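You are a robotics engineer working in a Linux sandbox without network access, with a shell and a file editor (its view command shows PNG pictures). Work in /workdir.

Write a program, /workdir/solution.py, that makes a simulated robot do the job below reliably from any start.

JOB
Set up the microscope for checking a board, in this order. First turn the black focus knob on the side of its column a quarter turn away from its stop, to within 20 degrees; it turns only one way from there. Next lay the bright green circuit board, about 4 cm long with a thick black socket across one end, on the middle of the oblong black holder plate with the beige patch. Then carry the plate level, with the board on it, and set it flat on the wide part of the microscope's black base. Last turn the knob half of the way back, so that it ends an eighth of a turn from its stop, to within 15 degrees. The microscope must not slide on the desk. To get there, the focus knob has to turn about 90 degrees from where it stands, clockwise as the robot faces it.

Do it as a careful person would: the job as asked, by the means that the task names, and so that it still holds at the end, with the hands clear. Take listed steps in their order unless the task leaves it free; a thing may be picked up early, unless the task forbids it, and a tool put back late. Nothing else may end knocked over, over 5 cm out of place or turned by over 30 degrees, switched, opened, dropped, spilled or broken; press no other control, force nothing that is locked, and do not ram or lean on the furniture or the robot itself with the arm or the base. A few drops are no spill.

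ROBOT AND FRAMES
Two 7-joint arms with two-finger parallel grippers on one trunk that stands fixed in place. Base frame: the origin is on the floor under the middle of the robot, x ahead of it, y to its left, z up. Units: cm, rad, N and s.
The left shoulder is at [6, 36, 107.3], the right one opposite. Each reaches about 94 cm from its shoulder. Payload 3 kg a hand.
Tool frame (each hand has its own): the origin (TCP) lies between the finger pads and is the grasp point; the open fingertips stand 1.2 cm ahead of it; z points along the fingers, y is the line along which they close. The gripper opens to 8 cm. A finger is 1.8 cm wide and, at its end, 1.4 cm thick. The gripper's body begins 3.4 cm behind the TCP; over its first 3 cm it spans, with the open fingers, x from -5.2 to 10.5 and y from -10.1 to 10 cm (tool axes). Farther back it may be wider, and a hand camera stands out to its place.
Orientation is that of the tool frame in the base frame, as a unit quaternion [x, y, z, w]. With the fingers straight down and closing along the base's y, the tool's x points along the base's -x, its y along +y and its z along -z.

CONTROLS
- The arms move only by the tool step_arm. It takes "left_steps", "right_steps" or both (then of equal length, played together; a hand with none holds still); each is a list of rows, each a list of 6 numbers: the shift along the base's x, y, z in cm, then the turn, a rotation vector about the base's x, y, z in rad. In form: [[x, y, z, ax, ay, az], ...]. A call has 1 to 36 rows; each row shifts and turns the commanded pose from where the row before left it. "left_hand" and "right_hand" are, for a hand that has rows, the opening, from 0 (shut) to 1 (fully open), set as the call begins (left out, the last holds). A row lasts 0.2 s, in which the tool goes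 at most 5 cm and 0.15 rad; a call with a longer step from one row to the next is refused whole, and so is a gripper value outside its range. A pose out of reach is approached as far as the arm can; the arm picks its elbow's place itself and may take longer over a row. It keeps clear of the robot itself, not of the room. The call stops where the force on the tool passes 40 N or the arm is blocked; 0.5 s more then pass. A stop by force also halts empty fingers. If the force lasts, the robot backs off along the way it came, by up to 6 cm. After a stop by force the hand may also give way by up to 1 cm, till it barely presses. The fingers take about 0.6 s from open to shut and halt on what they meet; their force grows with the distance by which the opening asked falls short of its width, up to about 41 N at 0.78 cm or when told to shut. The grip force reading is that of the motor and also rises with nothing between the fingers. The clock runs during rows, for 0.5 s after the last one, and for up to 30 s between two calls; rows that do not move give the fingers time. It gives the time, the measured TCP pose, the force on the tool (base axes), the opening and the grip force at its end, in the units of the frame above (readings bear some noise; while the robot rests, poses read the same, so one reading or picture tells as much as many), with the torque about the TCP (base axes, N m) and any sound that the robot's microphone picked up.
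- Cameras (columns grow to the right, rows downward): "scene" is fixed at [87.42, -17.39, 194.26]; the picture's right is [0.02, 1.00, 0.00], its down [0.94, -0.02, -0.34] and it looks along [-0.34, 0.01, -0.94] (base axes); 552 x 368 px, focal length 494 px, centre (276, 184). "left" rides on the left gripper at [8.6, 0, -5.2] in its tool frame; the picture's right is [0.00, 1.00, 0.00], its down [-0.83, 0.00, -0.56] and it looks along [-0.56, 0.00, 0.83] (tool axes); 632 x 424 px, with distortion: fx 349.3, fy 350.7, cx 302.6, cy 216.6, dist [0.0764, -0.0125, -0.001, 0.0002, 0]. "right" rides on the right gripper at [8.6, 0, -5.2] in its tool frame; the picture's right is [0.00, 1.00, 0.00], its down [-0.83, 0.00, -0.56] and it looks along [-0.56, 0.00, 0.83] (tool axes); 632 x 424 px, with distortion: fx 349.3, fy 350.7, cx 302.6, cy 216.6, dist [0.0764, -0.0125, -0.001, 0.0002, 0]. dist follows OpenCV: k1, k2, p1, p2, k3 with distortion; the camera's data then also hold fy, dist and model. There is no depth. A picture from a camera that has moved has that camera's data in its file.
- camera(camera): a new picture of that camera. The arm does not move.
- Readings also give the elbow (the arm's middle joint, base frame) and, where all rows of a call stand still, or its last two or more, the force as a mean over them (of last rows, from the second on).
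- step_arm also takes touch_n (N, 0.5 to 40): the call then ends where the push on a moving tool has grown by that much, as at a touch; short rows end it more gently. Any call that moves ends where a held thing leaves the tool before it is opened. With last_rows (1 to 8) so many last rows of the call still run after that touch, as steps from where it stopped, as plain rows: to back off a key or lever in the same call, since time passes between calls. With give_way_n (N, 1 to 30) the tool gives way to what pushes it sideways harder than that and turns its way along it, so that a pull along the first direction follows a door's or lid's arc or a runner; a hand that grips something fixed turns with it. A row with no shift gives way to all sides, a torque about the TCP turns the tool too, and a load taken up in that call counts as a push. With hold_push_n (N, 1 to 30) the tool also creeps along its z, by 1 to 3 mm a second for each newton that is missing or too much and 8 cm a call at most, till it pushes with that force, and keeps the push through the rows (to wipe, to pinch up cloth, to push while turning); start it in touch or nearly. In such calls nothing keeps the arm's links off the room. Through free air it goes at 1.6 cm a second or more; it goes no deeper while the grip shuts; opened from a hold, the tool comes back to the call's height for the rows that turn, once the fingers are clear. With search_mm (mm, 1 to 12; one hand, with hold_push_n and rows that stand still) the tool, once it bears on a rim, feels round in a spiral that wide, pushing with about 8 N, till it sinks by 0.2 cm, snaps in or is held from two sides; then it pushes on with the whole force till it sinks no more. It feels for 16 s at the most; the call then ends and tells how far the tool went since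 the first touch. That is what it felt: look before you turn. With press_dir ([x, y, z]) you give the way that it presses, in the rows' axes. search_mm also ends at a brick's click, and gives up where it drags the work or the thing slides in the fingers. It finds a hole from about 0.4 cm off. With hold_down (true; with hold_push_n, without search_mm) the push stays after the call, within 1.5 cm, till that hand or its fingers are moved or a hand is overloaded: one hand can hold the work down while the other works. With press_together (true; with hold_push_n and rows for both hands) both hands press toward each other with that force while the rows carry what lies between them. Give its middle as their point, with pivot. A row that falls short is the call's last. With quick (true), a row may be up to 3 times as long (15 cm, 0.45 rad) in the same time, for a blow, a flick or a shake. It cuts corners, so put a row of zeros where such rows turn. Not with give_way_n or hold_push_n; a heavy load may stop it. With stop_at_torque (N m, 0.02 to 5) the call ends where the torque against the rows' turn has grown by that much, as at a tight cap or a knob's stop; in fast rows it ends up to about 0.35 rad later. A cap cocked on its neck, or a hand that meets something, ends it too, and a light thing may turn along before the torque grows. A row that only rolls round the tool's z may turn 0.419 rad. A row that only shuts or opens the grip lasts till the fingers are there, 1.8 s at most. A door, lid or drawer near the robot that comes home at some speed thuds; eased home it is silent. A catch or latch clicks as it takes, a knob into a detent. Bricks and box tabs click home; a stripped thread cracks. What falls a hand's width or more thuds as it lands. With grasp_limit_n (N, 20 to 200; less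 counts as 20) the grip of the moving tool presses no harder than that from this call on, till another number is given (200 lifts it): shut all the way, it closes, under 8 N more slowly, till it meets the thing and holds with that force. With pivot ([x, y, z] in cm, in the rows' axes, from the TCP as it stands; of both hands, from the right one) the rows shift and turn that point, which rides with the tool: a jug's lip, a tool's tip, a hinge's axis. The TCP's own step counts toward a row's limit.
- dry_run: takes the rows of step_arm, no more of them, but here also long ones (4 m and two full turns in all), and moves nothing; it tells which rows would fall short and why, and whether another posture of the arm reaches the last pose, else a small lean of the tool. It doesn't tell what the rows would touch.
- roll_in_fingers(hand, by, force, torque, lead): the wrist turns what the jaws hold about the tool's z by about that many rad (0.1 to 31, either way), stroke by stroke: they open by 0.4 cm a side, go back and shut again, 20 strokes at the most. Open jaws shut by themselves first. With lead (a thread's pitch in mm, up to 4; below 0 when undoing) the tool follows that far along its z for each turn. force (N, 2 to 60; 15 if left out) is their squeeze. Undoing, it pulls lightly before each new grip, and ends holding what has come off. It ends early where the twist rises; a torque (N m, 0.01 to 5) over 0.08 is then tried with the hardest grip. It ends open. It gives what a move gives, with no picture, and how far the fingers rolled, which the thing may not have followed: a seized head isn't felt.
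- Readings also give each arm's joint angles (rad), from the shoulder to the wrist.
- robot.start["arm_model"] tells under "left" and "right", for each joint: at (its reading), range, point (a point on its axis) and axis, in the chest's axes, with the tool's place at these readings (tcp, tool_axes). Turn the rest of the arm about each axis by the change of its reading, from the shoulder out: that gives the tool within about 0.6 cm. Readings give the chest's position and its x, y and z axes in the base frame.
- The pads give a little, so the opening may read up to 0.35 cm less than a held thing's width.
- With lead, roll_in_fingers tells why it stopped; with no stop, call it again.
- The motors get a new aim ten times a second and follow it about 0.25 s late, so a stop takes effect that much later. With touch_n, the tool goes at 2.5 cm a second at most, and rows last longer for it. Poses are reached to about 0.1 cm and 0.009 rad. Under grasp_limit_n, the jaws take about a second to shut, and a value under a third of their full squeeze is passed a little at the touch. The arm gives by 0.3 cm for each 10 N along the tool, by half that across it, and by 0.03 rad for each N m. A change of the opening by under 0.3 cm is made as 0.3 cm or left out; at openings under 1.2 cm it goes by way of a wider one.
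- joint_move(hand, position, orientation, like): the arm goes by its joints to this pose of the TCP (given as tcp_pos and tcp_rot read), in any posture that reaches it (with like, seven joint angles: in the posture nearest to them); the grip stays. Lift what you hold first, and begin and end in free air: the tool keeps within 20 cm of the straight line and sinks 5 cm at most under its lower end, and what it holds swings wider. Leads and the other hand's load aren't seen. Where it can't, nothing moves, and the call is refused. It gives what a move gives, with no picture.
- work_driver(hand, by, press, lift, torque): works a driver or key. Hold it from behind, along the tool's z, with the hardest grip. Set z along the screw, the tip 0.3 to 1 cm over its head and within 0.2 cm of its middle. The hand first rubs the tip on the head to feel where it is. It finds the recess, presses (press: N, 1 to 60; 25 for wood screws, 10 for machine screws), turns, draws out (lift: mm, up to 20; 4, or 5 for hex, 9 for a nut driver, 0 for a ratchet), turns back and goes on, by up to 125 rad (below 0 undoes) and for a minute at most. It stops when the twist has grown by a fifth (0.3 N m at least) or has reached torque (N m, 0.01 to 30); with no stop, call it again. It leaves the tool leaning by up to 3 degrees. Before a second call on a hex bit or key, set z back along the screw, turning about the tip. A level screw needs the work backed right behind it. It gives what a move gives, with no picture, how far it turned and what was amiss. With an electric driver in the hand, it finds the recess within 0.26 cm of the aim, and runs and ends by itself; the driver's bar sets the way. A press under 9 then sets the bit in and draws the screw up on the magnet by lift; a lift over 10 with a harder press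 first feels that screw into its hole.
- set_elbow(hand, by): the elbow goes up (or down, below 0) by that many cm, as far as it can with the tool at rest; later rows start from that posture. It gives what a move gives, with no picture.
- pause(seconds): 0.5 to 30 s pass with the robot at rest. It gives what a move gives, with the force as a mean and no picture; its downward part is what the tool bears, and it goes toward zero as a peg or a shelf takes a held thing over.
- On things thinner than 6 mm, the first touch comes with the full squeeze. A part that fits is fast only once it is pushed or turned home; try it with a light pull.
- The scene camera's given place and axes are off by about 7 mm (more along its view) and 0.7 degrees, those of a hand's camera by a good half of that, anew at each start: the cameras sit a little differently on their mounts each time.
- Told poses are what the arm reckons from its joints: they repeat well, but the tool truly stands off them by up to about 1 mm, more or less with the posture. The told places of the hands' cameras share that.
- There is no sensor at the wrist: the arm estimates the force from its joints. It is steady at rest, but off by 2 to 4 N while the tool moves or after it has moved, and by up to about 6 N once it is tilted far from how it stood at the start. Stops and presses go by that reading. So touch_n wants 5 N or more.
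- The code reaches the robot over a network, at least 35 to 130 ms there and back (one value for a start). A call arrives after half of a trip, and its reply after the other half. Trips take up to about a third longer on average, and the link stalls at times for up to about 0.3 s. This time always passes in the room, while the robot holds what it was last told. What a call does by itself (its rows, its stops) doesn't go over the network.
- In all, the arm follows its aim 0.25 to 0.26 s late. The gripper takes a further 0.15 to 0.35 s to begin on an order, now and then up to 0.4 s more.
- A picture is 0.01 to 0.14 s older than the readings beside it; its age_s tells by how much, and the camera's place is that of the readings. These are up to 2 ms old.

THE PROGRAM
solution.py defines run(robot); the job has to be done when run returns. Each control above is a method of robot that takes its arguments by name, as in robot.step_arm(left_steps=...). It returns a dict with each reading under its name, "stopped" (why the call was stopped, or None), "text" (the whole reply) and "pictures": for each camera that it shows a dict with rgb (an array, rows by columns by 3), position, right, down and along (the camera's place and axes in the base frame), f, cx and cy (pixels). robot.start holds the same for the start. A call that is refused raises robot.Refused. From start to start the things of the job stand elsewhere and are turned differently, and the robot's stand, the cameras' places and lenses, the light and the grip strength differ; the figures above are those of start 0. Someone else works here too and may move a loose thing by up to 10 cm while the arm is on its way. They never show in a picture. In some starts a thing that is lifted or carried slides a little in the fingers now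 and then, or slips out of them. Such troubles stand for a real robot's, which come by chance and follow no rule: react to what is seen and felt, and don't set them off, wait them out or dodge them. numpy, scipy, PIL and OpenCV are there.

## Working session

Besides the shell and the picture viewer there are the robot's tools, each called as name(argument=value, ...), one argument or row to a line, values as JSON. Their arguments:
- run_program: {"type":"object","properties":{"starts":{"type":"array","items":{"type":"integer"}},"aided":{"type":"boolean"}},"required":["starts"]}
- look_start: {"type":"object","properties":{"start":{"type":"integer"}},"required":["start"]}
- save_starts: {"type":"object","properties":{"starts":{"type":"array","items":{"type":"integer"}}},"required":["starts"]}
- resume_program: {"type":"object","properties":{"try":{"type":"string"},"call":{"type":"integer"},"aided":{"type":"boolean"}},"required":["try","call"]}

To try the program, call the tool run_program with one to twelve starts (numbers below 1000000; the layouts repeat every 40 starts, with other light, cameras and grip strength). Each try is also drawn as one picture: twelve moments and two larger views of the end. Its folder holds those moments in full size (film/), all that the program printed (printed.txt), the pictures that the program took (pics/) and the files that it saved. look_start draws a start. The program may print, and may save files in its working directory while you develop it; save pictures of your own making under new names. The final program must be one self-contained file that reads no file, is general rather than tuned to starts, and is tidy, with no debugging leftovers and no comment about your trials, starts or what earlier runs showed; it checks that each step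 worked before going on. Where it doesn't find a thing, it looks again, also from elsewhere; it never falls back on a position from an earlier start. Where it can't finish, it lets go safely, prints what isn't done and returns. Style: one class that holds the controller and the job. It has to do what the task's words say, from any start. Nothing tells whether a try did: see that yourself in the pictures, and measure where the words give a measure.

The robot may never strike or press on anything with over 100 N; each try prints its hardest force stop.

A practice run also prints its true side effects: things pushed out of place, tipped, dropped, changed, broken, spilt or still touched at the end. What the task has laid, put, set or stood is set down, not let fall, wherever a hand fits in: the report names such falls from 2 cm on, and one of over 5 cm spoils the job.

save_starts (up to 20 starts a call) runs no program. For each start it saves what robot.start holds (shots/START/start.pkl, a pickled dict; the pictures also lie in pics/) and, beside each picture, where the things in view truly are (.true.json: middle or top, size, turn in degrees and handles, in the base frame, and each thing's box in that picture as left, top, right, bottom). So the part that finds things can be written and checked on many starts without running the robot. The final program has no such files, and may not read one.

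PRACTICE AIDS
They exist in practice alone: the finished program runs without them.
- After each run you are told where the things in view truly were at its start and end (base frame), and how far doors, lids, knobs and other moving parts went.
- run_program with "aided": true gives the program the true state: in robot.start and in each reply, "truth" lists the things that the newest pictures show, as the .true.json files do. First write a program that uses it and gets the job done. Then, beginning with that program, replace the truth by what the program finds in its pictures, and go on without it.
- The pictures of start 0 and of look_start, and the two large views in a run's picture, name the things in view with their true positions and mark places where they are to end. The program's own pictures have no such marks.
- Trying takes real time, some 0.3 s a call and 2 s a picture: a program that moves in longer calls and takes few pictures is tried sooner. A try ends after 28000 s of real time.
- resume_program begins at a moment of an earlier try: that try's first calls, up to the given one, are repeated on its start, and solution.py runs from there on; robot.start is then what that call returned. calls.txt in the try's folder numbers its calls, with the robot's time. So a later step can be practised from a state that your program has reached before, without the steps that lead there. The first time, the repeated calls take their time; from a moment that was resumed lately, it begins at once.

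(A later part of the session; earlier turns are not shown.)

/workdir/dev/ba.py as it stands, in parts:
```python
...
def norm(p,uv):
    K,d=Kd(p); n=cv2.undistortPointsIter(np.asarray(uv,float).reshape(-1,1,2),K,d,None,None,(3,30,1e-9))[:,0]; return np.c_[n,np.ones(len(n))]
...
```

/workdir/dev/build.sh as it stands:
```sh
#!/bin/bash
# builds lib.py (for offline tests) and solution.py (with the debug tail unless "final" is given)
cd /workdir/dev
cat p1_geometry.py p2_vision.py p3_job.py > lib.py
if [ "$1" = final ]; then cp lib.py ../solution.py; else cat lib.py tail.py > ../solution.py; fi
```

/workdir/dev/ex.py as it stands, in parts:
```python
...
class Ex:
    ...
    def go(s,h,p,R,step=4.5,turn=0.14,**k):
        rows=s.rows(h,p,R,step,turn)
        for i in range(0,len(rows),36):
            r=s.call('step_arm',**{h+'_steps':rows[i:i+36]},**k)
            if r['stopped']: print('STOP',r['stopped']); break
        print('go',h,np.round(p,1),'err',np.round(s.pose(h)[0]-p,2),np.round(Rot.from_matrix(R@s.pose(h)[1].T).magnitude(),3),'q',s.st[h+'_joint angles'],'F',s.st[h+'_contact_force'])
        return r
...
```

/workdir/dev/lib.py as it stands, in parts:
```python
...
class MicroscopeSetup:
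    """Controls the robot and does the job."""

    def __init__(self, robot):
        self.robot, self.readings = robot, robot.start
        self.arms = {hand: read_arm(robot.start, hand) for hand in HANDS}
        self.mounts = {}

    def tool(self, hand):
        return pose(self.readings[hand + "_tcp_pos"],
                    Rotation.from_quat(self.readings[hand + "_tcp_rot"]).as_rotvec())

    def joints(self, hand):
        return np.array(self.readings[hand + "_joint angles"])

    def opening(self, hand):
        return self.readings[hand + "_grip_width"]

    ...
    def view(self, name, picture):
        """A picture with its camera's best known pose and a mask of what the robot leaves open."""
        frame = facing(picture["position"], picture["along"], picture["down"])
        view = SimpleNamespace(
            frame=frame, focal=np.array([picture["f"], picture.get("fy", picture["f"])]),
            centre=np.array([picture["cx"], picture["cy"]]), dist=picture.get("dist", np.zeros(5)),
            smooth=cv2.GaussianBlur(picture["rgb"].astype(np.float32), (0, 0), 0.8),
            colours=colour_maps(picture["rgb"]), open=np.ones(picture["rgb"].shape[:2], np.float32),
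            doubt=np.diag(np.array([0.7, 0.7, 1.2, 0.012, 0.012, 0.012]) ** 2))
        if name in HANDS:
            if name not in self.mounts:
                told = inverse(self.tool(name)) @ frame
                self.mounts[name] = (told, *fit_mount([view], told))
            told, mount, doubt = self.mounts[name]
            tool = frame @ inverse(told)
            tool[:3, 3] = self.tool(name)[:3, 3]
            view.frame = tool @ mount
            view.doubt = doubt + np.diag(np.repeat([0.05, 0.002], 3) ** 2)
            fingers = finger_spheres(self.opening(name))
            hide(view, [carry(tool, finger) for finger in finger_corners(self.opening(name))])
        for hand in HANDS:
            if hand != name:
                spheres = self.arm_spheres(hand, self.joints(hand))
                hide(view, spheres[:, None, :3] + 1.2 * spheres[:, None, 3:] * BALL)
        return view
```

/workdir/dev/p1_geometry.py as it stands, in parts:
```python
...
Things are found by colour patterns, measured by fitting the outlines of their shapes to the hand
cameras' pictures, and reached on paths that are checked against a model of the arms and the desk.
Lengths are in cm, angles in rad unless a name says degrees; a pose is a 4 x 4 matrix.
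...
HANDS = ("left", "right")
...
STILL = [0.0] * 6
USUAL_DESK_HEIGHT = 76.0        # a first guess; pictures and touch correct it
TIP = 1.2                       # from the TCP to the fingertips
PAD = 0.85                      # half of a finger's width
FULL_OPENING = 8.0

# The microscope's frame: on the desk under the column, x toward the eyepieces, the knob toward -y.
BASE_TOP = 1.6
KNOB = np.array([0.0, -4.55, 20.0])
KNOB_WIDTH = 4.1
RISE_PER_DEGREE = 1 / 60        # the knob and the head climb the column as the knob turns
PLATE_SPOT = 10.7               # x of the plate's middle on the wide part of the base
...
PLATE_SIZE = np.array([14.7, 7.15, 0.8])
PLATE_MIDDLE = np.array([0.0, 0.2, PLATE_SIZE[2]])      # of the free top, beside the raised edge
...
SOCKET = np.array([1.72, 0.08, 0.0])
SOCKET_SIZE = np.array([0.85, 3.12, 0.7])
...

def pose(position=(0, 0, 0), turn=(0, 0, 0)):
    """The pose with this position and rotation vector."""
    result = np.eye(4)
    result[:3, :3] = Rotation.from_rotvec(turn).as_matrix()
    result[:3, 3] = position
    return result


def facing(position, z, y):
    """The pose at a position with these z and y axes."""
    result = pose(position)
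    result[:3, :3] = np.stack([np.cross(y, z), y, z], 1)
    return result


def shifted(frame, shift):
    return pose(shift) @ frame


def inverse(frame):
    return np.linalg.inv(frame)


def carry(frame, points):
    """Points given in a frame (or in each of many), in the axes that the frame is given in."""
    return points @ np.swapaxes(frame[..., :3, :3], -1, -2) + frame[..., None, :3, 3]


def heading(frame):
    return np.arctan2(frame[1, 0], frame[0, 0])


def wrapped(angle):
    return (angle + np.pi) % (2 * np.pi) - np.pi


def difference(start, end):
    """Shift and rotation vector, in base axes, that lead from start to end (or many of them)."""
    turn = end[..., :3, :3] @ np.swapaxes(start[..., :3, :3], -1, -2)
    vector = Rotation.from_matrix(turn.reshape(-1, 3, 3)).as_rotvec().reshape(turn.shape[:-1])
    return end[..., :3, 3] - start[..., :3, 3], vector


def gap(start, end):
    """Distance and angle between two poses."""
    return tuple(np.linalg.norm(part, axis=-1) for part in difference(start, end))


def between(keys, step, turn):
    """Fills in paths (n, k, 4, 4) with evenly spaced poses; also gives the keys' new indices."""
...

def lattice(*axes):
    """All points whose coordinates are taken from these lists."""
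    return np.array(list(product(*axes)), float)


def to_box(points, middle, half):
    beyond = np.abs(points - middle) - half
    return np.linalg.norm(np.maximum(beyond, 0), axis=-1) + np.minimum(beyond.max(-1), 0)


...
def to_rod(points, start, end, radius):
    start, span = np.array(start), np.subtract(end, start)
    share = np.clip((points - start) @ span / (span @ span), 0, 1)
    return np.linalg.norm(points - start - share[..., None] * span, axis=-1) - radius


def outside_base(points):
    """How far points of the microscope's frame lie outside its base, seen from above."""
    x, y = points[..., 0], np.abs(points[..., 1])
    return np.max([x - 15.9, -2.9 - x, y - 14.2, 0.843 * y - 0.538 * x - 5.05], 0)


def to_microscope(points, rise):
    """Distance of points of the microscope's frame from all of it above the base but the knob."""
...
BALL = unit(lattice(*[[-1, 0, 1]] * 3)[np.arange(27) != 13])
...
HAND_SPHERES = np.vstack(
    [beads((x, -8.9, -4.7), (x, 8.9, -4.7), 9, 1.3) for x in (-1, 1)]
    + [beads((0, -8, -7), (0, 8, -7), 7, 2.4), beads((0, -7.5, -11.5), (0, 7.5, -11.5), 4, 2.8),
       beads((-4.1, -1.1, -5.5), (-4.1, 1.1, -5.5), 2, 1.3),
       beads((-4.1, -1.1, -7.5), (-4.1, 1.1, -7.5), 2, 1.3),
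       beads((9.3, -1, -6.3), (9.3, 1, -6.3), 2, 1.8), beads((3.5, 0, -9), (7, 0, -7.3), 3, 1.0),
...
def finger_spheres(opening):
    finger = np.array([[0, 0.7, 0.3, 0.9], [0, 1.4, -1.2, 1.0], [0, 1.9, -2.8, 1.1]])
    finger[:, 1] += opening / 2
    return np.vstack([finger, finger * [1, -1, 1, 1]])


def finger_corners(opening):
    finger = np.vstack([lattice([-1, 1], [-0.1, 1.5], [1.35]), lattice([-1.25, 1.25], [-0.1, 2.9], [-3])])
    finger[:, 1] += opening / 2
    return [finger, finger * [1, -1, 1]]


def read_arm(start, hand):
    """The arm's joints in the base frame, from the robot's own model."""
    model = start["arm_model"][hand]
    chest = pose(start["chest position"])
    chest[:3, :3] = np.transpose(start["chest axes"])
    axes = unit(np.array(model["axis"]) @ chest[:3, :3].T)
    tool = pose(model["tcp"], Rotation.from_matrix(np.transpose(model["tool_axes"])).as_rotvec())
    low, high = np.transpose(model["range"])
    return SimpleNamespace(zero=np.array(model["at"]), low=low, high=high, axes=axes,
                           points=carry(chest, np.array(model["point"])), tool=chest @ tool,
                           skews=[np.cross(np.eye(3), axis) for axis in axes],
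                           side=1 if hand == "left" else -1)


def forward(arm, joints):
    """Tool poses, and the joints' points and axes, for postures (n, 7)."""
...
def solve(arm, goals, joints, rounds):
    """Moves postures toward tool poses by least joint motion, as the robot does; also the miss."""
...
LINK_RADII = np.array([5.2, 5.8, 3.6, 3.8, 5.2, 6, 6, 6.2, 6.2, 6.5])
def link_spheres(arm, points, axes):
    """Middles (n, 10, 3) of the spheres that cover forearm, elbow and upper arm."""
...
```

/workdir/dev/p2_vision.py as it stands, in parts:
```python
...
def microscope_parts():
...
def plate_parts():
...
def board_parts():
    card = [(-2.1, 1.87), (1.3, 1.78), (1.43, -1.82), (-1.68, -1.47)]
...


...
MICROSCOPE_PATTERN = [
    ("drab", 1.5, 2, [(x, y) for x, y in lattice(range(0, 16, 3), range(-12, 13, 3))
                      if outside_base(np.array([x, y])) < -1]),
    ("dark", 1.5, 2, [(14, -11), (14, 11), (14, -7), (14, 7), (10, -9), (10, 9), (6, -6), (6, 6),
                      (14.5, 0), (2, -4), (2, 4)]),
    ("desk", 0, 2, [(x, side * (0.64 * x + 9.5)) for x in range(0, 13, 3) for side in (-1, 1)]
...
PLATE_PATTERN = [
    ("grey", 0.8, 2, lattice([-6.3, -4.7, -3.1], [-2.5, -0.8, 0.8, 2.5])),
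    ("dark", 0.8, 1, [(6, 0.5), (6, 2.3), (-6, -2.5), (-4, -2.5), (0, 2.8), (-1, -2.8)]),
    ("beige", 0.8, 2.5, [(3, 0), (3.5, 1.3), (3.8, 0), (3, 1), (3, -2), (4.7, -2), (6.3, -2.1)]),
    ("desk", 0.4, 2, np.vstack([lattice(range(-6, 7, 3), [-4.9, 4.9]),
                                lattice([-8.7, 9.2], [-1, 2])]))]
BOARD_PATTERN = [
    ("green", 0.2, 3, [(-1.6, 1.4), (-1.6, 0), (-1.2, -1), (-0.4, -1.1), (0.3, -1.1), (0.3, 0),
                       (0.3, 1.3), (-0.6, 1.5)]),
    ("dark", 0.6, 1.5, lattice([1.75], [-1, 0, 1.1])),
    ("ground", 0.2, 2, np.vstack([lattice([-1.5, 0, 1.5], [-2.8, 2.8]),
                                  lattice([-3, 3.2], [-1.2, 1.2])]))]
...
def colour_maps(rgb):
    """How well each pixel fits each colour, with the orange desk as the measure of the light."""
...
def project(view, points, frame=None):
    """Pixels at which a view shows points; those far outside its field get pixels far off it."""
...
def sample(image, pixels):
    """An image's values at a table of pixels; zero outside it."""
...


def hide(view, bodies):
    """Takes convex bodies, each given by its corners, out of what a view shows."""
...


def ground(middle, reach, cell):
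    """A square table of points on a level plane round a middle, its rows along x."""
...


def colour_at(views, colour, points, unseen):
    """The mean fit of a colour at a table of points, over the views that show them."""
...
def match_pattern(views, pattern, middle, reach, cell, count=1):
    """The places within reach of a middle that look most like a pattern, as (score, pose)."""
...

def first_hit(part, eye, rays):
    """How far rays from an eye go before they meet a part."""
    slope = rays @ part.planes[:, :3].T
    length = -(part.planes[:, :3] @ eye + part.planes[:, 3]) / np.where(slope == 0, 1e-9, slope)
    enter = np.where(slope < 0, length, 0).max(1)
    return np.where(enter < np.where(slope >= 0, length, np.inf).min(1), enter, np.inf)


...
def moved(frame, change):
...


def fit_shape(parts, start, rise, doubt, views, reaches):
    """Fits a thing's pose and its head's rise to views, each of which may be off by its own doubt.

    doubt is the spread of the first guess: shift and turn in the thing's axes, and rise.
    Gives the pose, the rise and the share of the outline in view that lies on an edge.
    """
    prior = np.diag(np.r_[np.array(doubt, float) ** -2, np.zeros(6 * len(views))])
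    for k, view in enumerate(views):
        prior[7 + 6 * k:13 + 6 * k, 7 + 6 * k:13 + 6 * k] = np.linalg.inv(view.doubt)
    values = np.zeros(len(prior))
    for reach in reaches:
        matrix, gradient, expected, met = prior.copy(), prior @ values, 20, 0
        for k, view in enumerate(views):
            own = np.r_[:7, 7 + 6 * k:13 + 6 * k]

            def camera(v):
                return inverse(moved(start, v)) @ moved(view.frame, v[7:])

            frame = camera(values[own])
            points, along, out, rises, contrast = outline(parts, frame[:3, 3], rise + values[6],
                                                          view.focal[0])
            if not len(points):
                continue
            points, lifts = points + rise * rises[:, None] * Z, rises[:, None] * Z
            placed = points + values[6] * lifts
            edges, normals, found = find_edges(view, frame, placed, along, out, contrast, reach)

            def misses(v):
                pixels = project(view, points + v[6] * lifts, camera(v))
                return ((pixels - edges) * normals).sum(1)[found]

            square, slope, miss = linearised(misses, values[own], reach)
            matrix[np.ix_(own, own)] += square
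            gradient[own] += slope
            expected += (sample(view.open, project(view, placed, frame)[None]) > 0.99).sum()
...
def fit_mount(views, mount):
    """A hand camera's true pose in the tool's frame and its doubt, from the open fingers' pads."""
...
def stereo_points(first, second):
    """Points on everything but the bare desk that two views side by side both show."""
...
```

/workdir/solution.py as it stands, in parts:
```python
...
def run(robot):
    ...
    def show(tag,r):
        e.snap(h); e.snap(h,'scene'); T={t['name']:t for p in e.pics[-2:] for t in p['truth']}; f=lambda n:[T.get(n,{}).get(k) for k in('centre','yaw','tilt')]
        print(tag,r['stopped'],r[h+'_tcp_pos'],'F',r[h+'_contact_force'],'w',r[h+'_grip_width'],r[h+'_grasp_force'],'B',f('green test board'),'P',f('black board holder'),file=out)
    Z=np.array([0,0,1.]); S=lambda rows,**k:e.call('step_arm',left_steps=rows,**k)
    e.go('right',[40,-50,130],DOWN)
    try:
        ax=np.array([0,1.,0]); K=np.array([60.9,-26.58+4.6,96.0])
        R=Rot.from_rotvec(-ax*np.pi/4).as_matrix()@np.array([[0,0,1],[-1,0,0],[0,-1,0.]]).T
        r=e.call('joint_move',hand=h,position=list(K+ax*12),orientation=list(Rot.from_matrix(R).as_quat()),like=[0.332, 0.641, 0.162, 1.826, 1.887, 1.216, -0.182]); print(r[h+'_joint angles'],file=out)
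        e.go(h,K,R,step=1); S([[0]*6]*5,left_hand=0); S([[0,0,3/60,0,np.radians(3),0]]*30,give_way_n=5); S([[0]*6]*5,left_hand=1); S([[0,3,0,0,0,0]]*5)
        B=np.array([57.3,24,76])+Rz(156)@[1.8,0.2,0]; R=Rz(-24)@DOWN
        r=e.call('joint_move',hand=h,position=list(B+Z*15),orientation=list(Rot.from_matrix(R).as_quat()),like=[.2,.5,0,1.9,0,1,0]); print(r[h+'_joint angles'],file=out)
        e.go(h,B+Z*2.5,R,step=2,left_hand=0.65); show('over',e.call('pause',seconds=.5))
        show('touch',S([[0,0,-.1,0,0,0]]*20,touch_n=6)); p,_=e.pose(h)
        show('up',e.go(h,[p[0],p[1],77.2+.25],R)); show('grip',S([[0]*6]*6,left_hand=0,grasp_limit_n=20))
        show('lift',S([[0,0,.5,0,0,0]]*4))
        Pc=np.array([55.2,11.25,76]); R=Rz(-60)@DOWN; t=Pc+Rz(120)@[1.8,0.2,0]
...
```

```bash
cd /workdir/dev && python - <<'EOF'
s=open('p1_geometry.py').read()
s=s.replace('''KNOB = np.array([0.0, -4.55, 20.0])''','''KNOB = np.array([0.0, -4.33, 20.0])''')
s=s.replace('''FULL_OPENING = 8.0
''','''FULL_OPENING = 8.0
HOVER = 10.0                    # how far back along its fingers a hand looks before it grips
REACH = 80.5                    # from a shoulder to the point 20.7 behind the TCP
TALLEST = 36.0                  # what the desk is taken to carry until it has been surveyed
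''')
s=s.replace('''def inverse(frame):''','''def backed(tool, distance=HOVER):
    return shifted(tool, -distance * tool[:3, 2])


def level(frame, height):
    """The upright pose at a height that has a frame's place and heading."""
    return pose([*frame[:2, 3], height], heading(frame) * Z)


def inverse(frame):''')
s=s.replace('''def lattice(*axes):''','''def shortfall(value, wanted):
    """A cost that grows from 0 to 1 as a value sinks from what is wanted to nothing."""
    return np.maximum(1 - value / wanted, 0) ** 2


def lattice(*axes):''')
s=s.replace('''def read_arm(start, hand):''','''def top_grip(spot, yaw, lean, width, play, lift, force, cost):
    """A grip from above on a thing lying flat, the hand leaning toward its camera.

    The fingers open by play on each side, and their tips stay lift above what they touched.
    """
    height = lift + TIP * np.cos(lean) + PAD * abs(np.sin(lean))
    tool = pose(spot, yaw * Z) @ facing(height * Z, [-np.sin(lean), 0, -np.cos(lean)], -Y)
    return SimpleNamespace(tool=tool, width=width, opening=min(width + 2 * play, FULL_OPENING),
                           lift=lift, force=force, cost=cost)


def read_arm(start, hand):''')
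open('p1_geometry.py','w').write(s)

s=open('p2_vision.py').read()
s=s.replace('''    doubt is the spread of the first guess: shift and turn in the thing's axes, and rise.
''','''    doubt is the spread of the first guess: shift and turn in the thing's axes, and rise.
    Edges are sought as far off as the reaches say, one for each round.
''')
s=s.replace('''    for reach in reaches:
        matrix, gradient, expected, met''','''    for distance in reaches:
        matrix, gradient, expected, met''')
s=s.replace('''            points, lifts = points + rise * rises[:, None] * Z, rises[:, None] * Z
''','''            points, lifts = points + rise * rises[:, None] * Z, rises[:, None] * Z
            reach = np.clip(round(distance * view.focal[0]
                                  / np.linalg.norm(points.mean(0) - frame[:3, 3])), 2.5, 24)
''')
s=s.replace('''def first_hit(part''','''def likeness(views, pattern, frame):
    """How well the colours round a pose fit a pattern, from 0 to 1."""
    fits = [colour_at(views, colour, carry(frame, np.c_[spots, np.full(len(spots), height)])[None],
                      0.35).mean() for colour, height, _, spots in pattern]
    return np.average(fits, weights=[part[2] for part in pattern])


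def first_hit(part''')
s+='''

def fit_desk(views, height):
    """The orange desk top's middle, x along it and y away from the robot, and its half size."""
    points = ground(np.array([55, 0, height]), 110, 1.0)
    orange = np.max([sample(view.open * view.colours["orange"], project(view, points))
                     for view in views], 0) > 0.5
    orange = ndimage.binary_opening(orange, iterations=2)
    if not orange.any():
        raise RuntimeError("the desk is not in sight")
    patches = ndimage.label(ndimage.binary_dilation(orange, iterations=5))[0]
    top = points[orange & (patches == np.bincount(patches[orange]).argmax())]
    middle, size, degrees = cv2.minAreaRect(top[:, :2].astype(np.float32))
    desk = pose([*middle, height], np.radians(degrees + 90 * (size[0] < size[1])) * Z)
    if desk[:2, 1] @ middle < 0:
        desk = desk @ pose(turn=np.pi * Z)
    return desk, np.array([max(size), min(size)]) / 2


def clutter_distances(points, corner, shape):
    """Distances from whatever stands on the desk, on a 1 cm grid, from points on its surfaces."""
    cells = np.rint(points - corner).astype(int)
    cells = cells[(cells >= [0, 0, 2]).all(1) & (cells < shape).all(1)]
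    counts = np.zeros(shape)
    np.add.at(counts, tuple(cells.T), 1)
    surfaces = (counts >= 4) & (ndimage.uniform_filter(counts, 3) * 27 >= 60)
    filled = np.maximum.accumulate(surfaces[..., ::-1], 2)[..., ::-1]
    if not filled.any():
        return np.full(shape, 99.0)
    return ndimage.distance_transform_edt(~filled) - 0.6
'''
open('p2_vision.py','w').write(s)
EOF
cat > p3_job.py <<'EOF'


# ---------------------------------------------------------------- the controller and the job

class MicroscopeSetup:
    """Controls the robot and does the job."""

    def __init__(self, robot):
        self.robot, self.readings = robot, robot.start
        self.random = np.random.default_rng(0)
        self.arms = {hand: read_arm(robot.start, hand) for hand in HANDS}
        self.rests = {hand: self.joints(hand) for hand in HANDS}
        self.mounts = {}
        self.working = None         # the hand that is away from its rest
        self.holding = None         # what it holds
        self.desk = self.desk_half = self.clutter = self.clutter_corner = None
        self.desk_height = USUAL_DESK_HEIGHT
        self.walls = []
        self.microscope, self.rise, self.knob_degrees = None, 0.0, 0.0
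        self.microscope_parts = microscope_parts()
        self.plate = SimpleNamespace(name="holder plate", parts=plate_parts(), pattern=PLATE_PATTERN,
                                     half=PLATE_SIZE[:2] / 2, cell=0.5, pose=None, sure=False)
        self.board = SimpleNamespace(name="circuit board", parts=board_parts(), pattern=BOARD_PATTERN,
                                     half=np.array([2.1, 1.9]), cell=0.25, pose=None, sure=False)

    def run(self):
        steps = [("find the things", self.survey),
                 ("turn the knob a quarter turn", lambda: self.turn_knob(90)),
                 ("put the board on the plate and the plate on the base", self.load_microscope),
                 ("turn the knob half of the way back", lambda: self.turn_knob(45)),
                 ("take the hands clear", self.rest)]
        for done, (_, step) in enumerate(steps):
            try:
                step()
            except (RuntimeError, self.robot.Refused) as trouble:
                self.let_go()
                print(f"Not done, as {trouble}: " + "; ".join(name for name, _ in steps[done:]))
                return
        print("The microscope is set up.")

    # ------------------------------------------------------------ readings and motions

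    def call(self, control, **arguments):
        """Uses a control that gives readings; tells whether it ran to its end."""
        self.readings = getattr(self.robot, control)(**arguments)
        return not self.readings["stopped"]

    def tool(self, hand):
        return pose(self.readings[hand + "_tcp_pos"],
                    Rotation.from_quat(self.readings[hand + "_tcp_rot"]).as_rotvec())

    def joints(self, hand):
        return np.array(self.readings[hand + "_joint angles"])

    def opening(self, hand):
        return self.readings[hand + "_grip_width"]

    def rows(self, goals, step, turn):
        """Rows that lead the working hand through some poses."""
        path = between(np.array([[self.tool(self.working), *goals]]), step, turn)[0][0]
        return np.hstack(difference(path[:-1], path[1:])).tolist()

    def move(self, *goals, step=2.5, turn=0.1, **options):
        """Leads the working hand through some poses; tells whether it got to the last."""
        rows = self.rows(goals, step, turn)
        for first in range(0, len(rows), 36):
            if not self.call("step_arm", **{self.working + "_steps": rows[first:first + 36]}, **options):
                return False
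        distance, angle = gap(self.tool(self.working), goals[-1])
        return distance < 0.8 and angle < 0.07

    def set_fingers(self, opening, force=200):
        self.call("step_arm", grasp_limit_n=force, **{self.working + "_steps": [STILL] * 5,
                                                      self.working + "_hand": opening / FULL_OPENING})

    def touch_down(self, depth):
        """Lowers the hand gently until it touches, by some depth at most; how far it went."""
        start = self.tool(self.working)
        self.move(shifted(start, -depth * Z), step=0.1, touch_n=6)
        return start[2, 3] - self.tool(self.working)[2, 3]

    def travel(self, hand, goal):
        """Takes an arm to a posture on a clear route, with the other arm at rest."""
        if self.working not in (None, hand):
            self.rest()
        self.working = hand
        for _ in range(4):
            try:
                if all(self.assume(posture) for posture in self.route(hand, goal)):
                    return
            except self.robot.Refused:
                continue
        raise RuntimeError(f"the {hand} arm finds no clear route")

    def assume(self, posture):
        tool = forward(self.arms[self.working], posture[None])[0][0]
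        return self.call("joint_move", hand=self.working, position=tool[:3, 3].tolist(),
                         orientation=Rotation.from_matrix(tool[:3, :3]).as_quat().tolist(),
                         like=posture.tolist()) and np.abs(self.joints(self.working) - posture).max() < 0.3

    def rest(self):
        if self.working:
            self.travel(self.working, self.rests[self.working])
        self.working = None

    def let_go(self):
        """Sets down whatever is held, opens the hand and draws it back."""
        if self.holding:
            if self.holding != "knob":
                self.touch_down(self.tool(self.working)[2, 3] - self.desk_height)
            self.set_fingers(FULL_OPENING)
            self.holding = None
            self.move(backed(self.tool(self.working)), touch_n=10)

    # ------------------------------------------------------------ keeping clear

    def to_things(self, points):
        """Distance of points from the wall and from all that stands tall on the desk."""
        distance = np.full(points.shape[:-1], 99.0)
        for wall in self.walls:
            distance = np.minimum(distance, points @ wall[:3] + wall[3])
        if self.clutter is None:
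            return np.minimum(distance, to_box(carry(inverse(self.desk), points), 0,
                                               [*self.desk_half, TALLEST]))
        local = carry(inverse(self.microscope), points)
        near = np.hypot(local[..., 0] - 7, local[..., 1]) < 28
        distance[near] = np.minimum(distance[near], to_microscope(local[near], self.rise))
        return np.minimum(distance, ndimage.map_coordinates(
            self.clutter, np.moveaxis(points - self.clutter_corner, -1, 0), order=1, cval=99))

    def to_obstacles(self, hand, points):
        """Distance of points of an arm from all but the desk top, the resting arm included."""
        distances = [self.to_things(points)]
        if self.microscope is not None:
            local = carry(inverse(self.microscope), points)
            distances += [np.maximum(outside_base(local), local[..., 2] - BASE_TOP),
                          to_box(local, KNOB + self.rise * Z, [2.1, 0.6, 2.1])]
        other = HANDS[hand == "left"]
        tool, joints, _ = forward(self.arms[other], self.rests[other][None])
        shoulder, elbow, wrist = joints[0, [1, 3, 4]]
        chain = [shoulder - 33 * Z, shoulder, elbow, wrist, backed(tool[0], 5)[:3, 3]]
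        return np.min(distances + [to_rod(points, start, end, 11.5)
                                   for start, end in zip(chain, chain[1:])], 0)

    def hand_clearance(self, hand, tools):
        """How far a hand at some poses stays from obstacles, and from the desk top."""
        middles, radii = carry(tools, HAND_SPHERES[:, :3]), HAND_SPHERES[:, 3]
        shoulder = self.arms[hand].points[1]
        distance = np.minimum(self.to_obstacles(hand, middles),
                              to_rod(middles, shoulder - 33 * Z, shoulder + 10 * Z, 9))
        return (distance - radii).min(-1), (middles[..., 2] - radii).min(-1) - self.desk_height

    def link_clearance(self, hand, points, axes):
        middles = link_spheres(self.arms[hand], points, axes)
        distance = np.minimum(self.to_obstacles(hand, middles), middles[..., 2] - self.desk_height)
        return (distance - LINK_RADII).min(-1)

    def clearance(self, hand, postures):
        """How far the whole arm stays from everything in each of some postures."""
        tools, points, axes = forward(self.arms[hand], postures)
        fingers = finger_spheres(self.opening(hand))
        tips = carry(tools, fingers[:, :3])
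        to_tips = np.minimum(self.to_obstacles(hand, tips), tips[..., 2] - self.desk_height)
        return np.min([*self.hand_clearance(hand, tools), self.link_clearance(hand, points, axes),
                       (to_tips - fingers[:, 3]).min(-1)], 0)

    def route(self, hand, goal):
        """Postures, close together, by which an arm gets to a goal well clear of everything."""
        arm, start = self.arms[hand], self.joints(hand)
        ends = self.clearance(hand, np.array([start, goal])).min()
        for count, spread, margin in ((1, 0, 5), (80, 0.4, 4), (80, 0.6, 3), (160, 0.9, 2)):
            shares = self.random.uniform([0, 0.5], [0.5, 1], (count, 2))[..., None]
            detours = self.random.normal(0, spread, (count, 2, 7)) * self.random.random((count, 1, 1))
            vias = np.clip(start + shares * (goal - start) + detours, arm.low + 0.1, arm.high - 0.1)
            corners = np.concatenate([np.tile(start, (count, 1, 1)), vias,
                                      np.tile(goal, (count, 1, 1))], 1)
            postures = np.linspace(corners[:, :-1], corners[:, 1:], 20, axis=2)
            clear = self.clearance(hand, postures.reshape(-1, 7)).reshape(count, -1)
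            costs = (np.linalg.norm(np.diff(corners, axis=1), axis=2).sum(1)
                     + 30 * shortfall(clear, 7).mean(1))
            costs[clear.min(1) < min(margin, ends - 0.3)] = np.inf
            if np.isfinite(costs.min()):
                best = corners[costs.argmin()] if spread else [start, goal]
                return [posture for here, there in zip(best, best[1:]) for posture in
                        np.linspace(here, there, int(np.abs(there - here).max() / 0.6) + 2)[1:]]
        raise RuntimeError(f"the {hand} arm finds no clear route")

    # ------------------------------------------------------------ choosing a way

    def plan(self, ways, from_here=False):
        """The best of some ways (key poses and a cost each) with its hand and first posture."""
        paths, marks = between(np.array([way.keys for way in ways]), 4, 0.25)
        common = np.array([way.cost for way in ways]) + self.load_costs(ways, paths, marks)
        best = SimpleNamespace(cost=np.inf)
        for hand in [self.working] if from_here else HANDS:
            wrists = paths[..., :3, 3] - 20.7 * paths[..., :3, 2]
            stretch = np.linalg.norm(wrists - self.arms[hand].points[1], axis=-1).max(1)
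            usable = np.flatnonzero((stretch < REACH) & np.isfinite(common))
            costs = np.full(len(ways), np.inf)
            for some in np.array_split(usable, len(usable) // 60 + 1):
                costs[some] = (common[some] + self.hand_costs(hand, paths[some])
                               + 3 * shortfall(REACH - stretch[some], 8)
                               + 0.5 * (self.working not in (None, hand)))
            order = np.argsort(costs)[:np.isfinite(costs).sum()]
            for first in range(0, len(order), 30):
                some = order[first:first + 30]
                if costs[some[0]] + 0.5 > best.cost:
                    break
                totals, postures = self.arm_costs(hand, paths[some], from_here)
                totals += costs[some, None]
                k, seed = np.unravel_index(totals.argmin(), totals.shape)
                if totals[k, seed] < best.cost:
                    best = SimpleNamespace(**{**vars(ways[some[k]]), "cost": totals[k, seed],
                                              "hand": hand, "posture": postures[k, seed]})
        return best if np.isfinite(best.cost) else None

    def load_costs(self, ways, paths, marks):
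        """Costs for a carried thing that comes near other things or leaves the desk top."""
        if not hasattr(ways[0], "load"):
            return 0
        first, last = ways[0].carried
        points = carry(paths[:, marks[first]:marks[last] + 1],
                       np.array([way.load for way in ways])[:, None])
        clear = self.to_things(points).min((1, 2))
        inside = self.desk_half - np.abs(carry(inverse(self.desk), points.mean(2))[..., :2])
        return np.where(clear < 0.6, np.inf,
                        3 * shortfall(clear, 3) + 3 * shortfall(np.maximum(inside.min((1, 2)), -2), 5))

    def hand_costs(self, hand, paths):
        """Costs for paths on which the hand comes near things."""
        if not len(paths):
            return 0
        body, desk = (clear.min(1) for clear in self.hand_clearance(hand, paths))
        fingers = finger_spheres(FULL_OPENING)
        tips = (self.to_things(carry(paths, fingers[:, :3])) - fingers[:, 3]).min((1, 2))
        return np.where((body < 0.4) | (desk < 1) | (tips < 0.2), np.inf,
                        6 * shortfall(body, 2.5) + shortfall(body, 6) + 2 * shortfall(desk, 3))

    def arm_costs(self, hand, paths, from_here):
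        """Follows paths from several first postures each; gives the costs and those postures."""
        arm, now = self.arms[hand], self.joints(hand)
        seeds = 1 if from_here else 16
        paths = np.repeat(paths, seeds, 0)
        first = np.tile(now, (len(paths), 1))
        if not from_here:
            x, y = (paths[:, 0, :2, 3] - arm.points[1, :2]).T
            guesses = self.random.uniform([-0.6, -0.3, -0.8, 1.2, -2.2, 0.3, arm.low[6]],
                                          [0.6, 1.0, 0.8, 2.3, 2.2, 2.2, arm.high[6]], first.shape)
            guesses[:, 0] -= arm.side * np.arctan2(y, x)
            guesses[::seeds] = now
            first = solve(arm, paths[:, 0], guesses, 40)[0]
        low = np.maximum(arm.low, [-9, -9, -9, 0.5, -9, -9, -9])
        high = np.minimum(arm.high, [9, 9, 9, 9, 9, 2.8, 9])
        costs = 0.12 * np.linalg.norm(first - now, axis=1) + 0.3 * first[:, 2] ** 2
        margin, clear = np.full((2, len(paths)), np.inf)
        postures, alive = first.copy(), np.arange(len(paths))
        for k in range(paths.shape[1]):
            reached, miss = solve(arm, paths[alive, k], postures[alive], 5)
            swing = np.abs(reached - postures[alive]).max(1)
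            postures[alive] = reached
            costs[alive] += 0.1 * swing + 2 * np.maximum(swing - 0.28, 0)
            margin[alive] = np.minimum(margin[alive], np.minimum(reached - low, high - reached).min(1))
            clear[alive] = np.minimum(clear[alive], self.link_clearance(hand, *forward(arm, reached)[1:]))
            failed = (miss > 0.2) | (swing > 0.5) | (margin[alive] < 0.08) | (clear[alive] < 1.5)
            costs[alive[failed]] = np.inf
            alive = alive[~failed]
            if not len(alive):
                break
        costs += 4 * shortfall(margin, 0.5) + 4 * shortfall(clear, 7)
        return costs.reshape(-1, seeds), first.reshape(-1, seeds, 7)

    # ------------------------------------------------------------ looking

    def view(self, name, picture):
        """A picture with its camera's best known pose and a mask of what the robot leaves open."""
        frame = facing(picture["position"], picture["along"], picture["down"])
        view = SimpleNamespace(
            frame=frame, focal=np.array([picture["f"], picture.get("fy", picture["f"])]),
            centre=np.array([picture["cx"], picture["cy"]]), dist=picture.get("dist", np.zeros(5)),
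            smooth=cv2.GaussianBlur(picture["rgb"].astype(np.float32), (0, 0), 0.8),
            colours=colour_maps(picture["rgb"]), open=np.ones(picture["rgb"].shape[:2], np.float32),
            doubt=np.diag(np.array([0.7, 0.7, 1.2, 0.012, 0.012, 0.012]) ** 2))
        if name in HANDS:
            self.calibrate(name, view)
            mount = self.mounts[name]
            tool = frame @ inverse(mount.told)
            tool[:3, 3] = self.tool(name)[:3, 3]
            view.frame = tool @ mount.true
            view.doubt = mount.doubt + np.diag(np.repeat([0.05, 0.002], 3) ** 2)
            hide(view, [carry(tool, finger) for finger in finger_corners(self.opening(name))])
        for hand in HANDS:
            if hand != name:
                tool, points, axes = forward(self.arms[hand], self.joints(hand)[None])
                middles = np.vstack([link_spheres(self.arms[hand], points, axes)[0],
                                     carry(tool[0], HAND_SPHERES[:, :3])])
                radii = 1.25 * np.r_[LINK_RADII, HAND_SPHERES[:, 3]]
                hide(view, middles[:, None] + radii[:, None, None] * BALL)
        return view

    def calibrate(self, hand, view):
        """Measures how a camera sits on its hand, from its first few views of the open fingers."""
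        mount = self.mounts.setdefault(hand, SimpleNamespace(
            told=inverse(self.tool(hand)) @ view.frame, views=[]))
        if len(mount.views) < 5 and self.opening(hand) > FULL_OPENING - 0.1:
            mount.views.append(view)
            mount.true, mount.doubt = fit_mount(mount.views, mount.told)

    def look(self, camera=None):
        self.call("pause", seconds=0.5)
        camera = camera or self.working
        return self.view(camera, self.robot.camera(camera=camera)["pictures"][camera])

    def go_and_look(self, target, distance, elevation, azimuth, baseline=0):
        """Views of a target from about this direction: a stereo pair if there is a baseline."""
        ways = []
        for farther, steeper, aside, upright in product((0, 8), (-15, 0, 15), range(-60, 61, 20), (1, -1)):
            slope, yaw = np.radians(elevation + steeper), azimuth + np.radians(aside)
            out = np.array([np.cos(yaw), np.sin(yaw), 0])
            along, down = np.cos(slope) * out - np.sin(slope) * Z, np.sin(slope) * out + np.cos(slope) * Z
            camera = facing(target - (distance + farther) * along, along, upright * down)
            tool = camera @ inverse(self.mounts["left"].told)
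            ways.append(SimpleNamespace(
                keys=[shifted(tool, side * baseline / 2 * camera[:3, 0]) for side in (-1, 1)],
                cost=farther / 8 + abs(steeper) / 20 + (aside / 30) ** 2 + (upright < 0)))
        way = self.plan(ways)
        if way is None:
            return []
        self.travel(way.hand, way.posture)
        views = [self.look()]
        if baseline and self.move(way.keys[1]):
            views.append(self.look())
        return views

    def scan(self, elevation, offset):
        """Stereo pairs from places along the desk."""
        stations = np.arange(-1, 2) * self.desk_half[0] / 2 + offset
        pairs = [self.go_and_look(carry(self.desk, np.array([x, -5, 0]))[0], 55, elevation,
                                  heading(self.desk) + np.pi / 2, baseline=8) for x in stations]
        return [pair for pair in pairs if len(pair) == 2]

    def survey(self):
        """Finds the desk, the wall, the microscope, the clutter, the plate and the board."""
        first = [self.view(name, picture) for name, picture in self.robot.start["pictures"].items()]
        self.desk, self.desk_half = fit_desk(first, self.desk_height)
        self.suppose_walls()
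        for hand in HANDS:
            self.choose_rest(hand)
            self.travel(hand, self.rests[hand])
            self.working = None
        pairs = []
        for elevation, offset in ((62, 0), (50, 15), (75, -15)):
            pairs += self.scan(elevation, offset)
            views = [pair[0] for pair in pairs]
            if self.find_microscope(views + first) and len(pairs) > 1:
                break
        else:
            raise RuntimeError("the microscope was not found")
        self.walls = [wall for wall in self.walls
                      if wall @ self.microscope[:, 3] < self.desk_half[0]]
        points = np.vstack([stereo_points(*pair) for pair in pairs])
        self.clutter_corner = self.desk[:3, 3] - [80, 80, 0]
        self.clutter = clutter_distances(
            points[to_microscope(carry(inverse(self.microscope), points), 0) > 3.5],
            self.clutter_corner, (160, 160, 45))
        for thing in (self.plate, self.board):
            self.locate(thing, views, self.desk[:3, 3], self.desk_half[0])

    def suppose_walls(self):
        """Takes a wall to stand at each end of the desk that the robot does not reach beyond."""
        shoulders = np.array([arm.points[1] for arm in self.arms.values()])
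        for side in (-1, 1):
            inward = side * self.desk[:3, 0]
            wall = np.r_[inward, self.desk_half[0] - inward @ self.desk[:3, 3]]
            if (shoulders @ inward + wall[3]).min() > 12:
                self.walls.append(wall)

    def choose_rest(self, hand):
        """Picks a folded posture for an arm, as far to its own side as the wall lets it."""
        postures = np.array([[swing, -0.85, 0, 2.3, 0, 1.69, 0] for swing in (0, 0.2, 0.4, 0.6, 0.8)])
        self.rests[hand] = postures[np.minimum(self.clearance(hand, postures), 7).argmax()]

    def find_microscope(self, views):
        guesses = match_pattern(views, MICROSCOPE_PATTERN, self.desk[:3, 3], self.desk_half[0], 1.0, 2)
        fits = [fit_shape(self.microscope_parts, guess, 0, [2, 2, 1, 0.02, 0.02, 0.15, 0.01], views,
                          np.geomspace(3.5, 0.3, 12)) for _, guess in guesses]
        frame, _, share = max(fits, key=lambda fit: fit[2])
        if share > 0.55:
            self.microscope, self.desk_height = frame, frame[2, 3]
        return share > 0.55

    def support(self, thing, frame):
        """The height of what a thing at some place lies on."""
        plate = self.plate
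        if thing is not plate and plate.pose is not None:
            if (np.abs((inverse(plate.pose) @ frame)[:2, 3]) < plate.half).all():
                return plate.pose[2, 3] + PLATE_SIZE[2]
        on_base = outside_base((inverse(self.microscope) @ frame)[:3, 3]) < 0
        return self.microscope[2, 3] + BASE_TOP if on_base else self.desk_height

    def locate(self, thing, views, middle, reach):
        """Measures a loose thing's pose if the views show it within reach of a middle."""
        views = [SimpleNamespace(**{**vars(view), "open": view.open.copy()}) for view in views]
        for view in views:
            hide(view, [carry(self.microscope, part.corners + part.rises * self.rise * Z)
                        for part in self.microscope_parts[1:]])
        guesses = [] if thing.pose is None else [thing.pose]
        for _, guess in match_pattern(views, thing.pattern, middle, reach, thing.cell, 3):
            eye = min((view.frame[:3, 3] for view in views),
                      key=lambda place: np.linalg.norm(place - guess[:3, 3]))
            ray = eye - guess[:3, 3]
            guesses.append(shifted(guess, ray * (self.support(thing, guess) - guess[2, 3]) / ray[2]))
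        best, thing.sure = 0, False
        for guess in guesses:
            if likeness(views, thing.pattern, guess) < 0.45:
                continue
            frame, _, share = fit_shape(thing.parts, guess, 0, [1, 1, 0.15, 0.02, 0.02, 0.2, 1], views,
                                        np.geomspace(1, 0.1, 9))
            colours = likeness(views, thing.pattern, frame)
            if share > 0.3 and colours > 0.55 and share + 2 * colours > best:
                best, thing.pose, thing.sure = share + 2 * colours, frame, True
        return thing.sure

    def find(self, thing):
        """Makes sure of a thing's pose: where it was last, else all over the desk."""
        for aside, elevation in ((0, 60), (0.8, 45), (-0.8, 45)):
            if thing.sure:
                return
            if thing.pose is not None:
                place = thing.pose[:3, 3]
                azimuth = heading(self.desk) + np.pi / 2
                if outside_base((inverse(self.microscope) @ thing.pose)[:3, 3]) < 0:
                    azimuth, elevation = heading(self.microscope) + np.pi, 35
                views = self.go_and_look(place, 32, elevation, azimuth + aside)
                if views and self.locate(thing, views, place, 22):
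                    return
            views = [pair[0] for pair in self.scan(elevation + 5, 20 * aside)]
            if views:
                self.locate(thing, views, self.desk[:3, 3], self.desk_half[0])
        if not thing.sure:
            raise RuntimeError(f"the {thing.name} was not found")

    # ------------------------------------------------------------ the knob

    def at_knob(self, grip, degrees):
        """The tool's pose for a grip on the knob after turning it by some more degrees."""
        rise = self.rise + degrees * RISE_PER_DEGREE
        return self.microscope @ pose(KNOB + rise * Z, -np.radians(degrees) * Y) @ grip

    def knob_ways(self, degrees):
        ways = []
        for lean, roll, standoff in product(range(-75, 76, 15), range(0, 360, 15), (HOVER, 5)):
            grip = backed(pose(turn=np.radians(roll) * Y) @ facing([0, 0, 0], Y, Z)
                          @ pose(turn=np.radians(lean) * Y), 0.3)
            start = self.at_knob(grip, 0)
            ways.append(SimpleNamespace(
                keys=[backed(start, standoff), start, self.at_knob(grip, degrees)], grip=grip,
                degrees=degrees, standoff=standoff, cost=(lean / 40) ** 2 + (HOVER - standoff) / 3))
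        return ways

    def turn_knob(self, goal):
        """Turns the knob to some degrees from its stop, in as few strokes as the arms allow."""
        for _ in range(8):
            missing = goal - self.knob_degrees
            if abs(missing) < 6:
                return
            plans = (self.plan(self.knob_ways(missing / strokes)) for strokes in (1, 2, 3))
            way = next((way for way in plans if way), None)
            if way is None:
                raise RuntimeError("no grip reaches the knob")
            self.stroke(way)
        raise RuntimeError("the knob does not follow the hand")

    def stroke(self, way):
        """Grips and turns the knob once, and sees from the rise of the head how far it went."""
        self.travel(way.hand, way.posture)
        self.set_fingers(FULL_OPENING)
        lookout = self.tool(way.hand)
        frame, _, share = fit_shape(self.microscope_parts, self.microscope, self.rise,
                                    [0.4, 0.4, 0.3, 0.01, 0.01, 0.02, 0.05], [self.look()],
                                    np.geomspace(1, 0.1, 9))
        if share < 0.4:
            self.find_microscope(self.go_and_look(frame[:3, 3] + 15 * Z, 45, 55,
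                                                  heading(self.desk) + np.pi / 2, baseline=8))
            return
        self.microscope = frame
        start, end = self.at_knob(way.grip, 0), self.at_knob(way.grip, way.degrees)
        turned = 0
        if self.move(backed(start, way.standoff), start, step=1, touch_n=9):
            self.holding = "knob"
            self.set_fingers(0)
            if abs(self.opening(way.hand) - KNOB_WIDTH) < 0.3:
                self.move(end, turn=0.055, give_way_n=7)
                outward = -self.microscope[:3, 1]
                turned = np.degrees(difference(start, self.tool(way.hand))[1] @ outward)
            self.set_fingers(FULL_OPENING)
            self.holding = None
            self.move(shifted(start, turned * RISE_PER_DEGREE * Z))
        self.move(lookout)
        view = self.look()
        fits = [fit_shape(self.microscope_parts, frame, self.rise + part * turned * RISE_PER_DEGREE,
                          [0.01, 0.01, 0.01, 0.001, 0.001, 0.001, 1], [view], np.geomspace(0.4, 0.1, 5))
                for part in (1, 0.5, 0)]
        _, rise, share = max(fits, key=lambda fit: fit[2])
        seen = (rise - self.rise) / RISE_PER_DEGREE
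        self.knob_degrees += seen if share > 0.4 and abs(seen - turned) > 5 else turned
        self.rise = self.knob_degrees * RISE_PER_DEGREE

    # ------------------------------------------------------------ the board and the plate

    def board_offset(self):
        """How far the board lies from the middle of the plate's top."""
        place = (inverse(self.plate.pose) @ self.board.pose)[:3, 3]
        return np.linalg.norm(place - PLATE_MIDDLE)

    def plate_is_on_base(self):
        frame = inverse(self.microscope) @ self.plate.pose
        corners = carry(frame, lattice([-1, 1], [-1, 1], [0]) * PLATE_SIZE / 2)
        return (outside_base(corners).max() < -0.3 and abs(frame[0, 3] - PLATE_SPOT) < 2
                and np.abs(corners[:, 2] - BASE_TOP).max() < 0.7)

    def load_microscope(self):
        """Works on until the board is seen on the plate's middle and the plate on the base."""
        for _ in range(14):
            self.find(self.plate)
            self.find(self.board)
            on_base = self.plate_is_on_base()
            if self.board_offset() > (1.3 if on_base else 0.8):
                if on_base:
                    self.carry_plate(self.desk_routes())
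                else:
                    self.lay_board()
            elif not on_base:
                if not self.carry_plate(self.base_routes()):
                    self.carry_plate(self.desk_routes())
            else:
                return
        raise RuntimeError("the board and the plate do not stay as they are put")

    def carrying(self, thing, grip, route, cost):
        """A way to take a thing with a grip and to carry it through some of its poses."""
        keys = [place @ grip.tool for place in [thing.pose, *route]]
        rim = lattice([-1, -0.5, 0, 0.5, 1], [-1, 0, 1], [0]) * [*thing.half, 0]
        return SimpleNamespace(keys=[backed(keys[0]), *keys, backed(keys[-1])], grip=grip, route=route,
                               load=carry(inverse(grip.tool), rim), carried=(2, len(keys) - 1),
                               cost=cost + grip.cost)

    def take(self, thing, way):
        """Goes down to a thing, looking on the way, and grips it unless it has been moved."""
        self.travel(way.hand, way.posture)
        self.set_fingers(way.grip.opening)
        planned = thing.pose
        for distance in (HOVER, 3.5):
            self.move(backed(thing.pose @ way.grip.tool, distance))
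            self.locate(thing, [self.look()], thing.pose[:3, 3], 12)
            shift, turn = gap(planned, thing.pose)
            if not thing.sure or shift > 1.5 or turn > 0.2:
                self.move(way.keys[0])
                return False
        grasp = thing.pose @ way.grip.tool
        if self.move(shifted(grasp, Z), step=1, touch_n=8):
            above = 1 + way.grip.lift - self.touch_down(1.5 + way.grip.lift)
            if above < 0.45:
                self.move(shifted(grasp, (above * (above > -0.4)) * Z))
                self.set_fingers(0, way.grip.force)
                if abs(self.opening(way.hand) - way.grip.width) < 0.3:
                    self.holding, thing.sure = thing, False
                    return True
                self.set_fingers(way.grip.opening)
        self.move(backed(self.tool(way.hand)))
        thing.sure = False
        return False

    def holds(self, grip):
        return abs(self.opening(self.working) - grip.width) < 0.3

    def put_down(self, thing, grip, place):
        """Sets the held thing down at a pose under it, lets go and sees where everything lies."""
        hand = self.working
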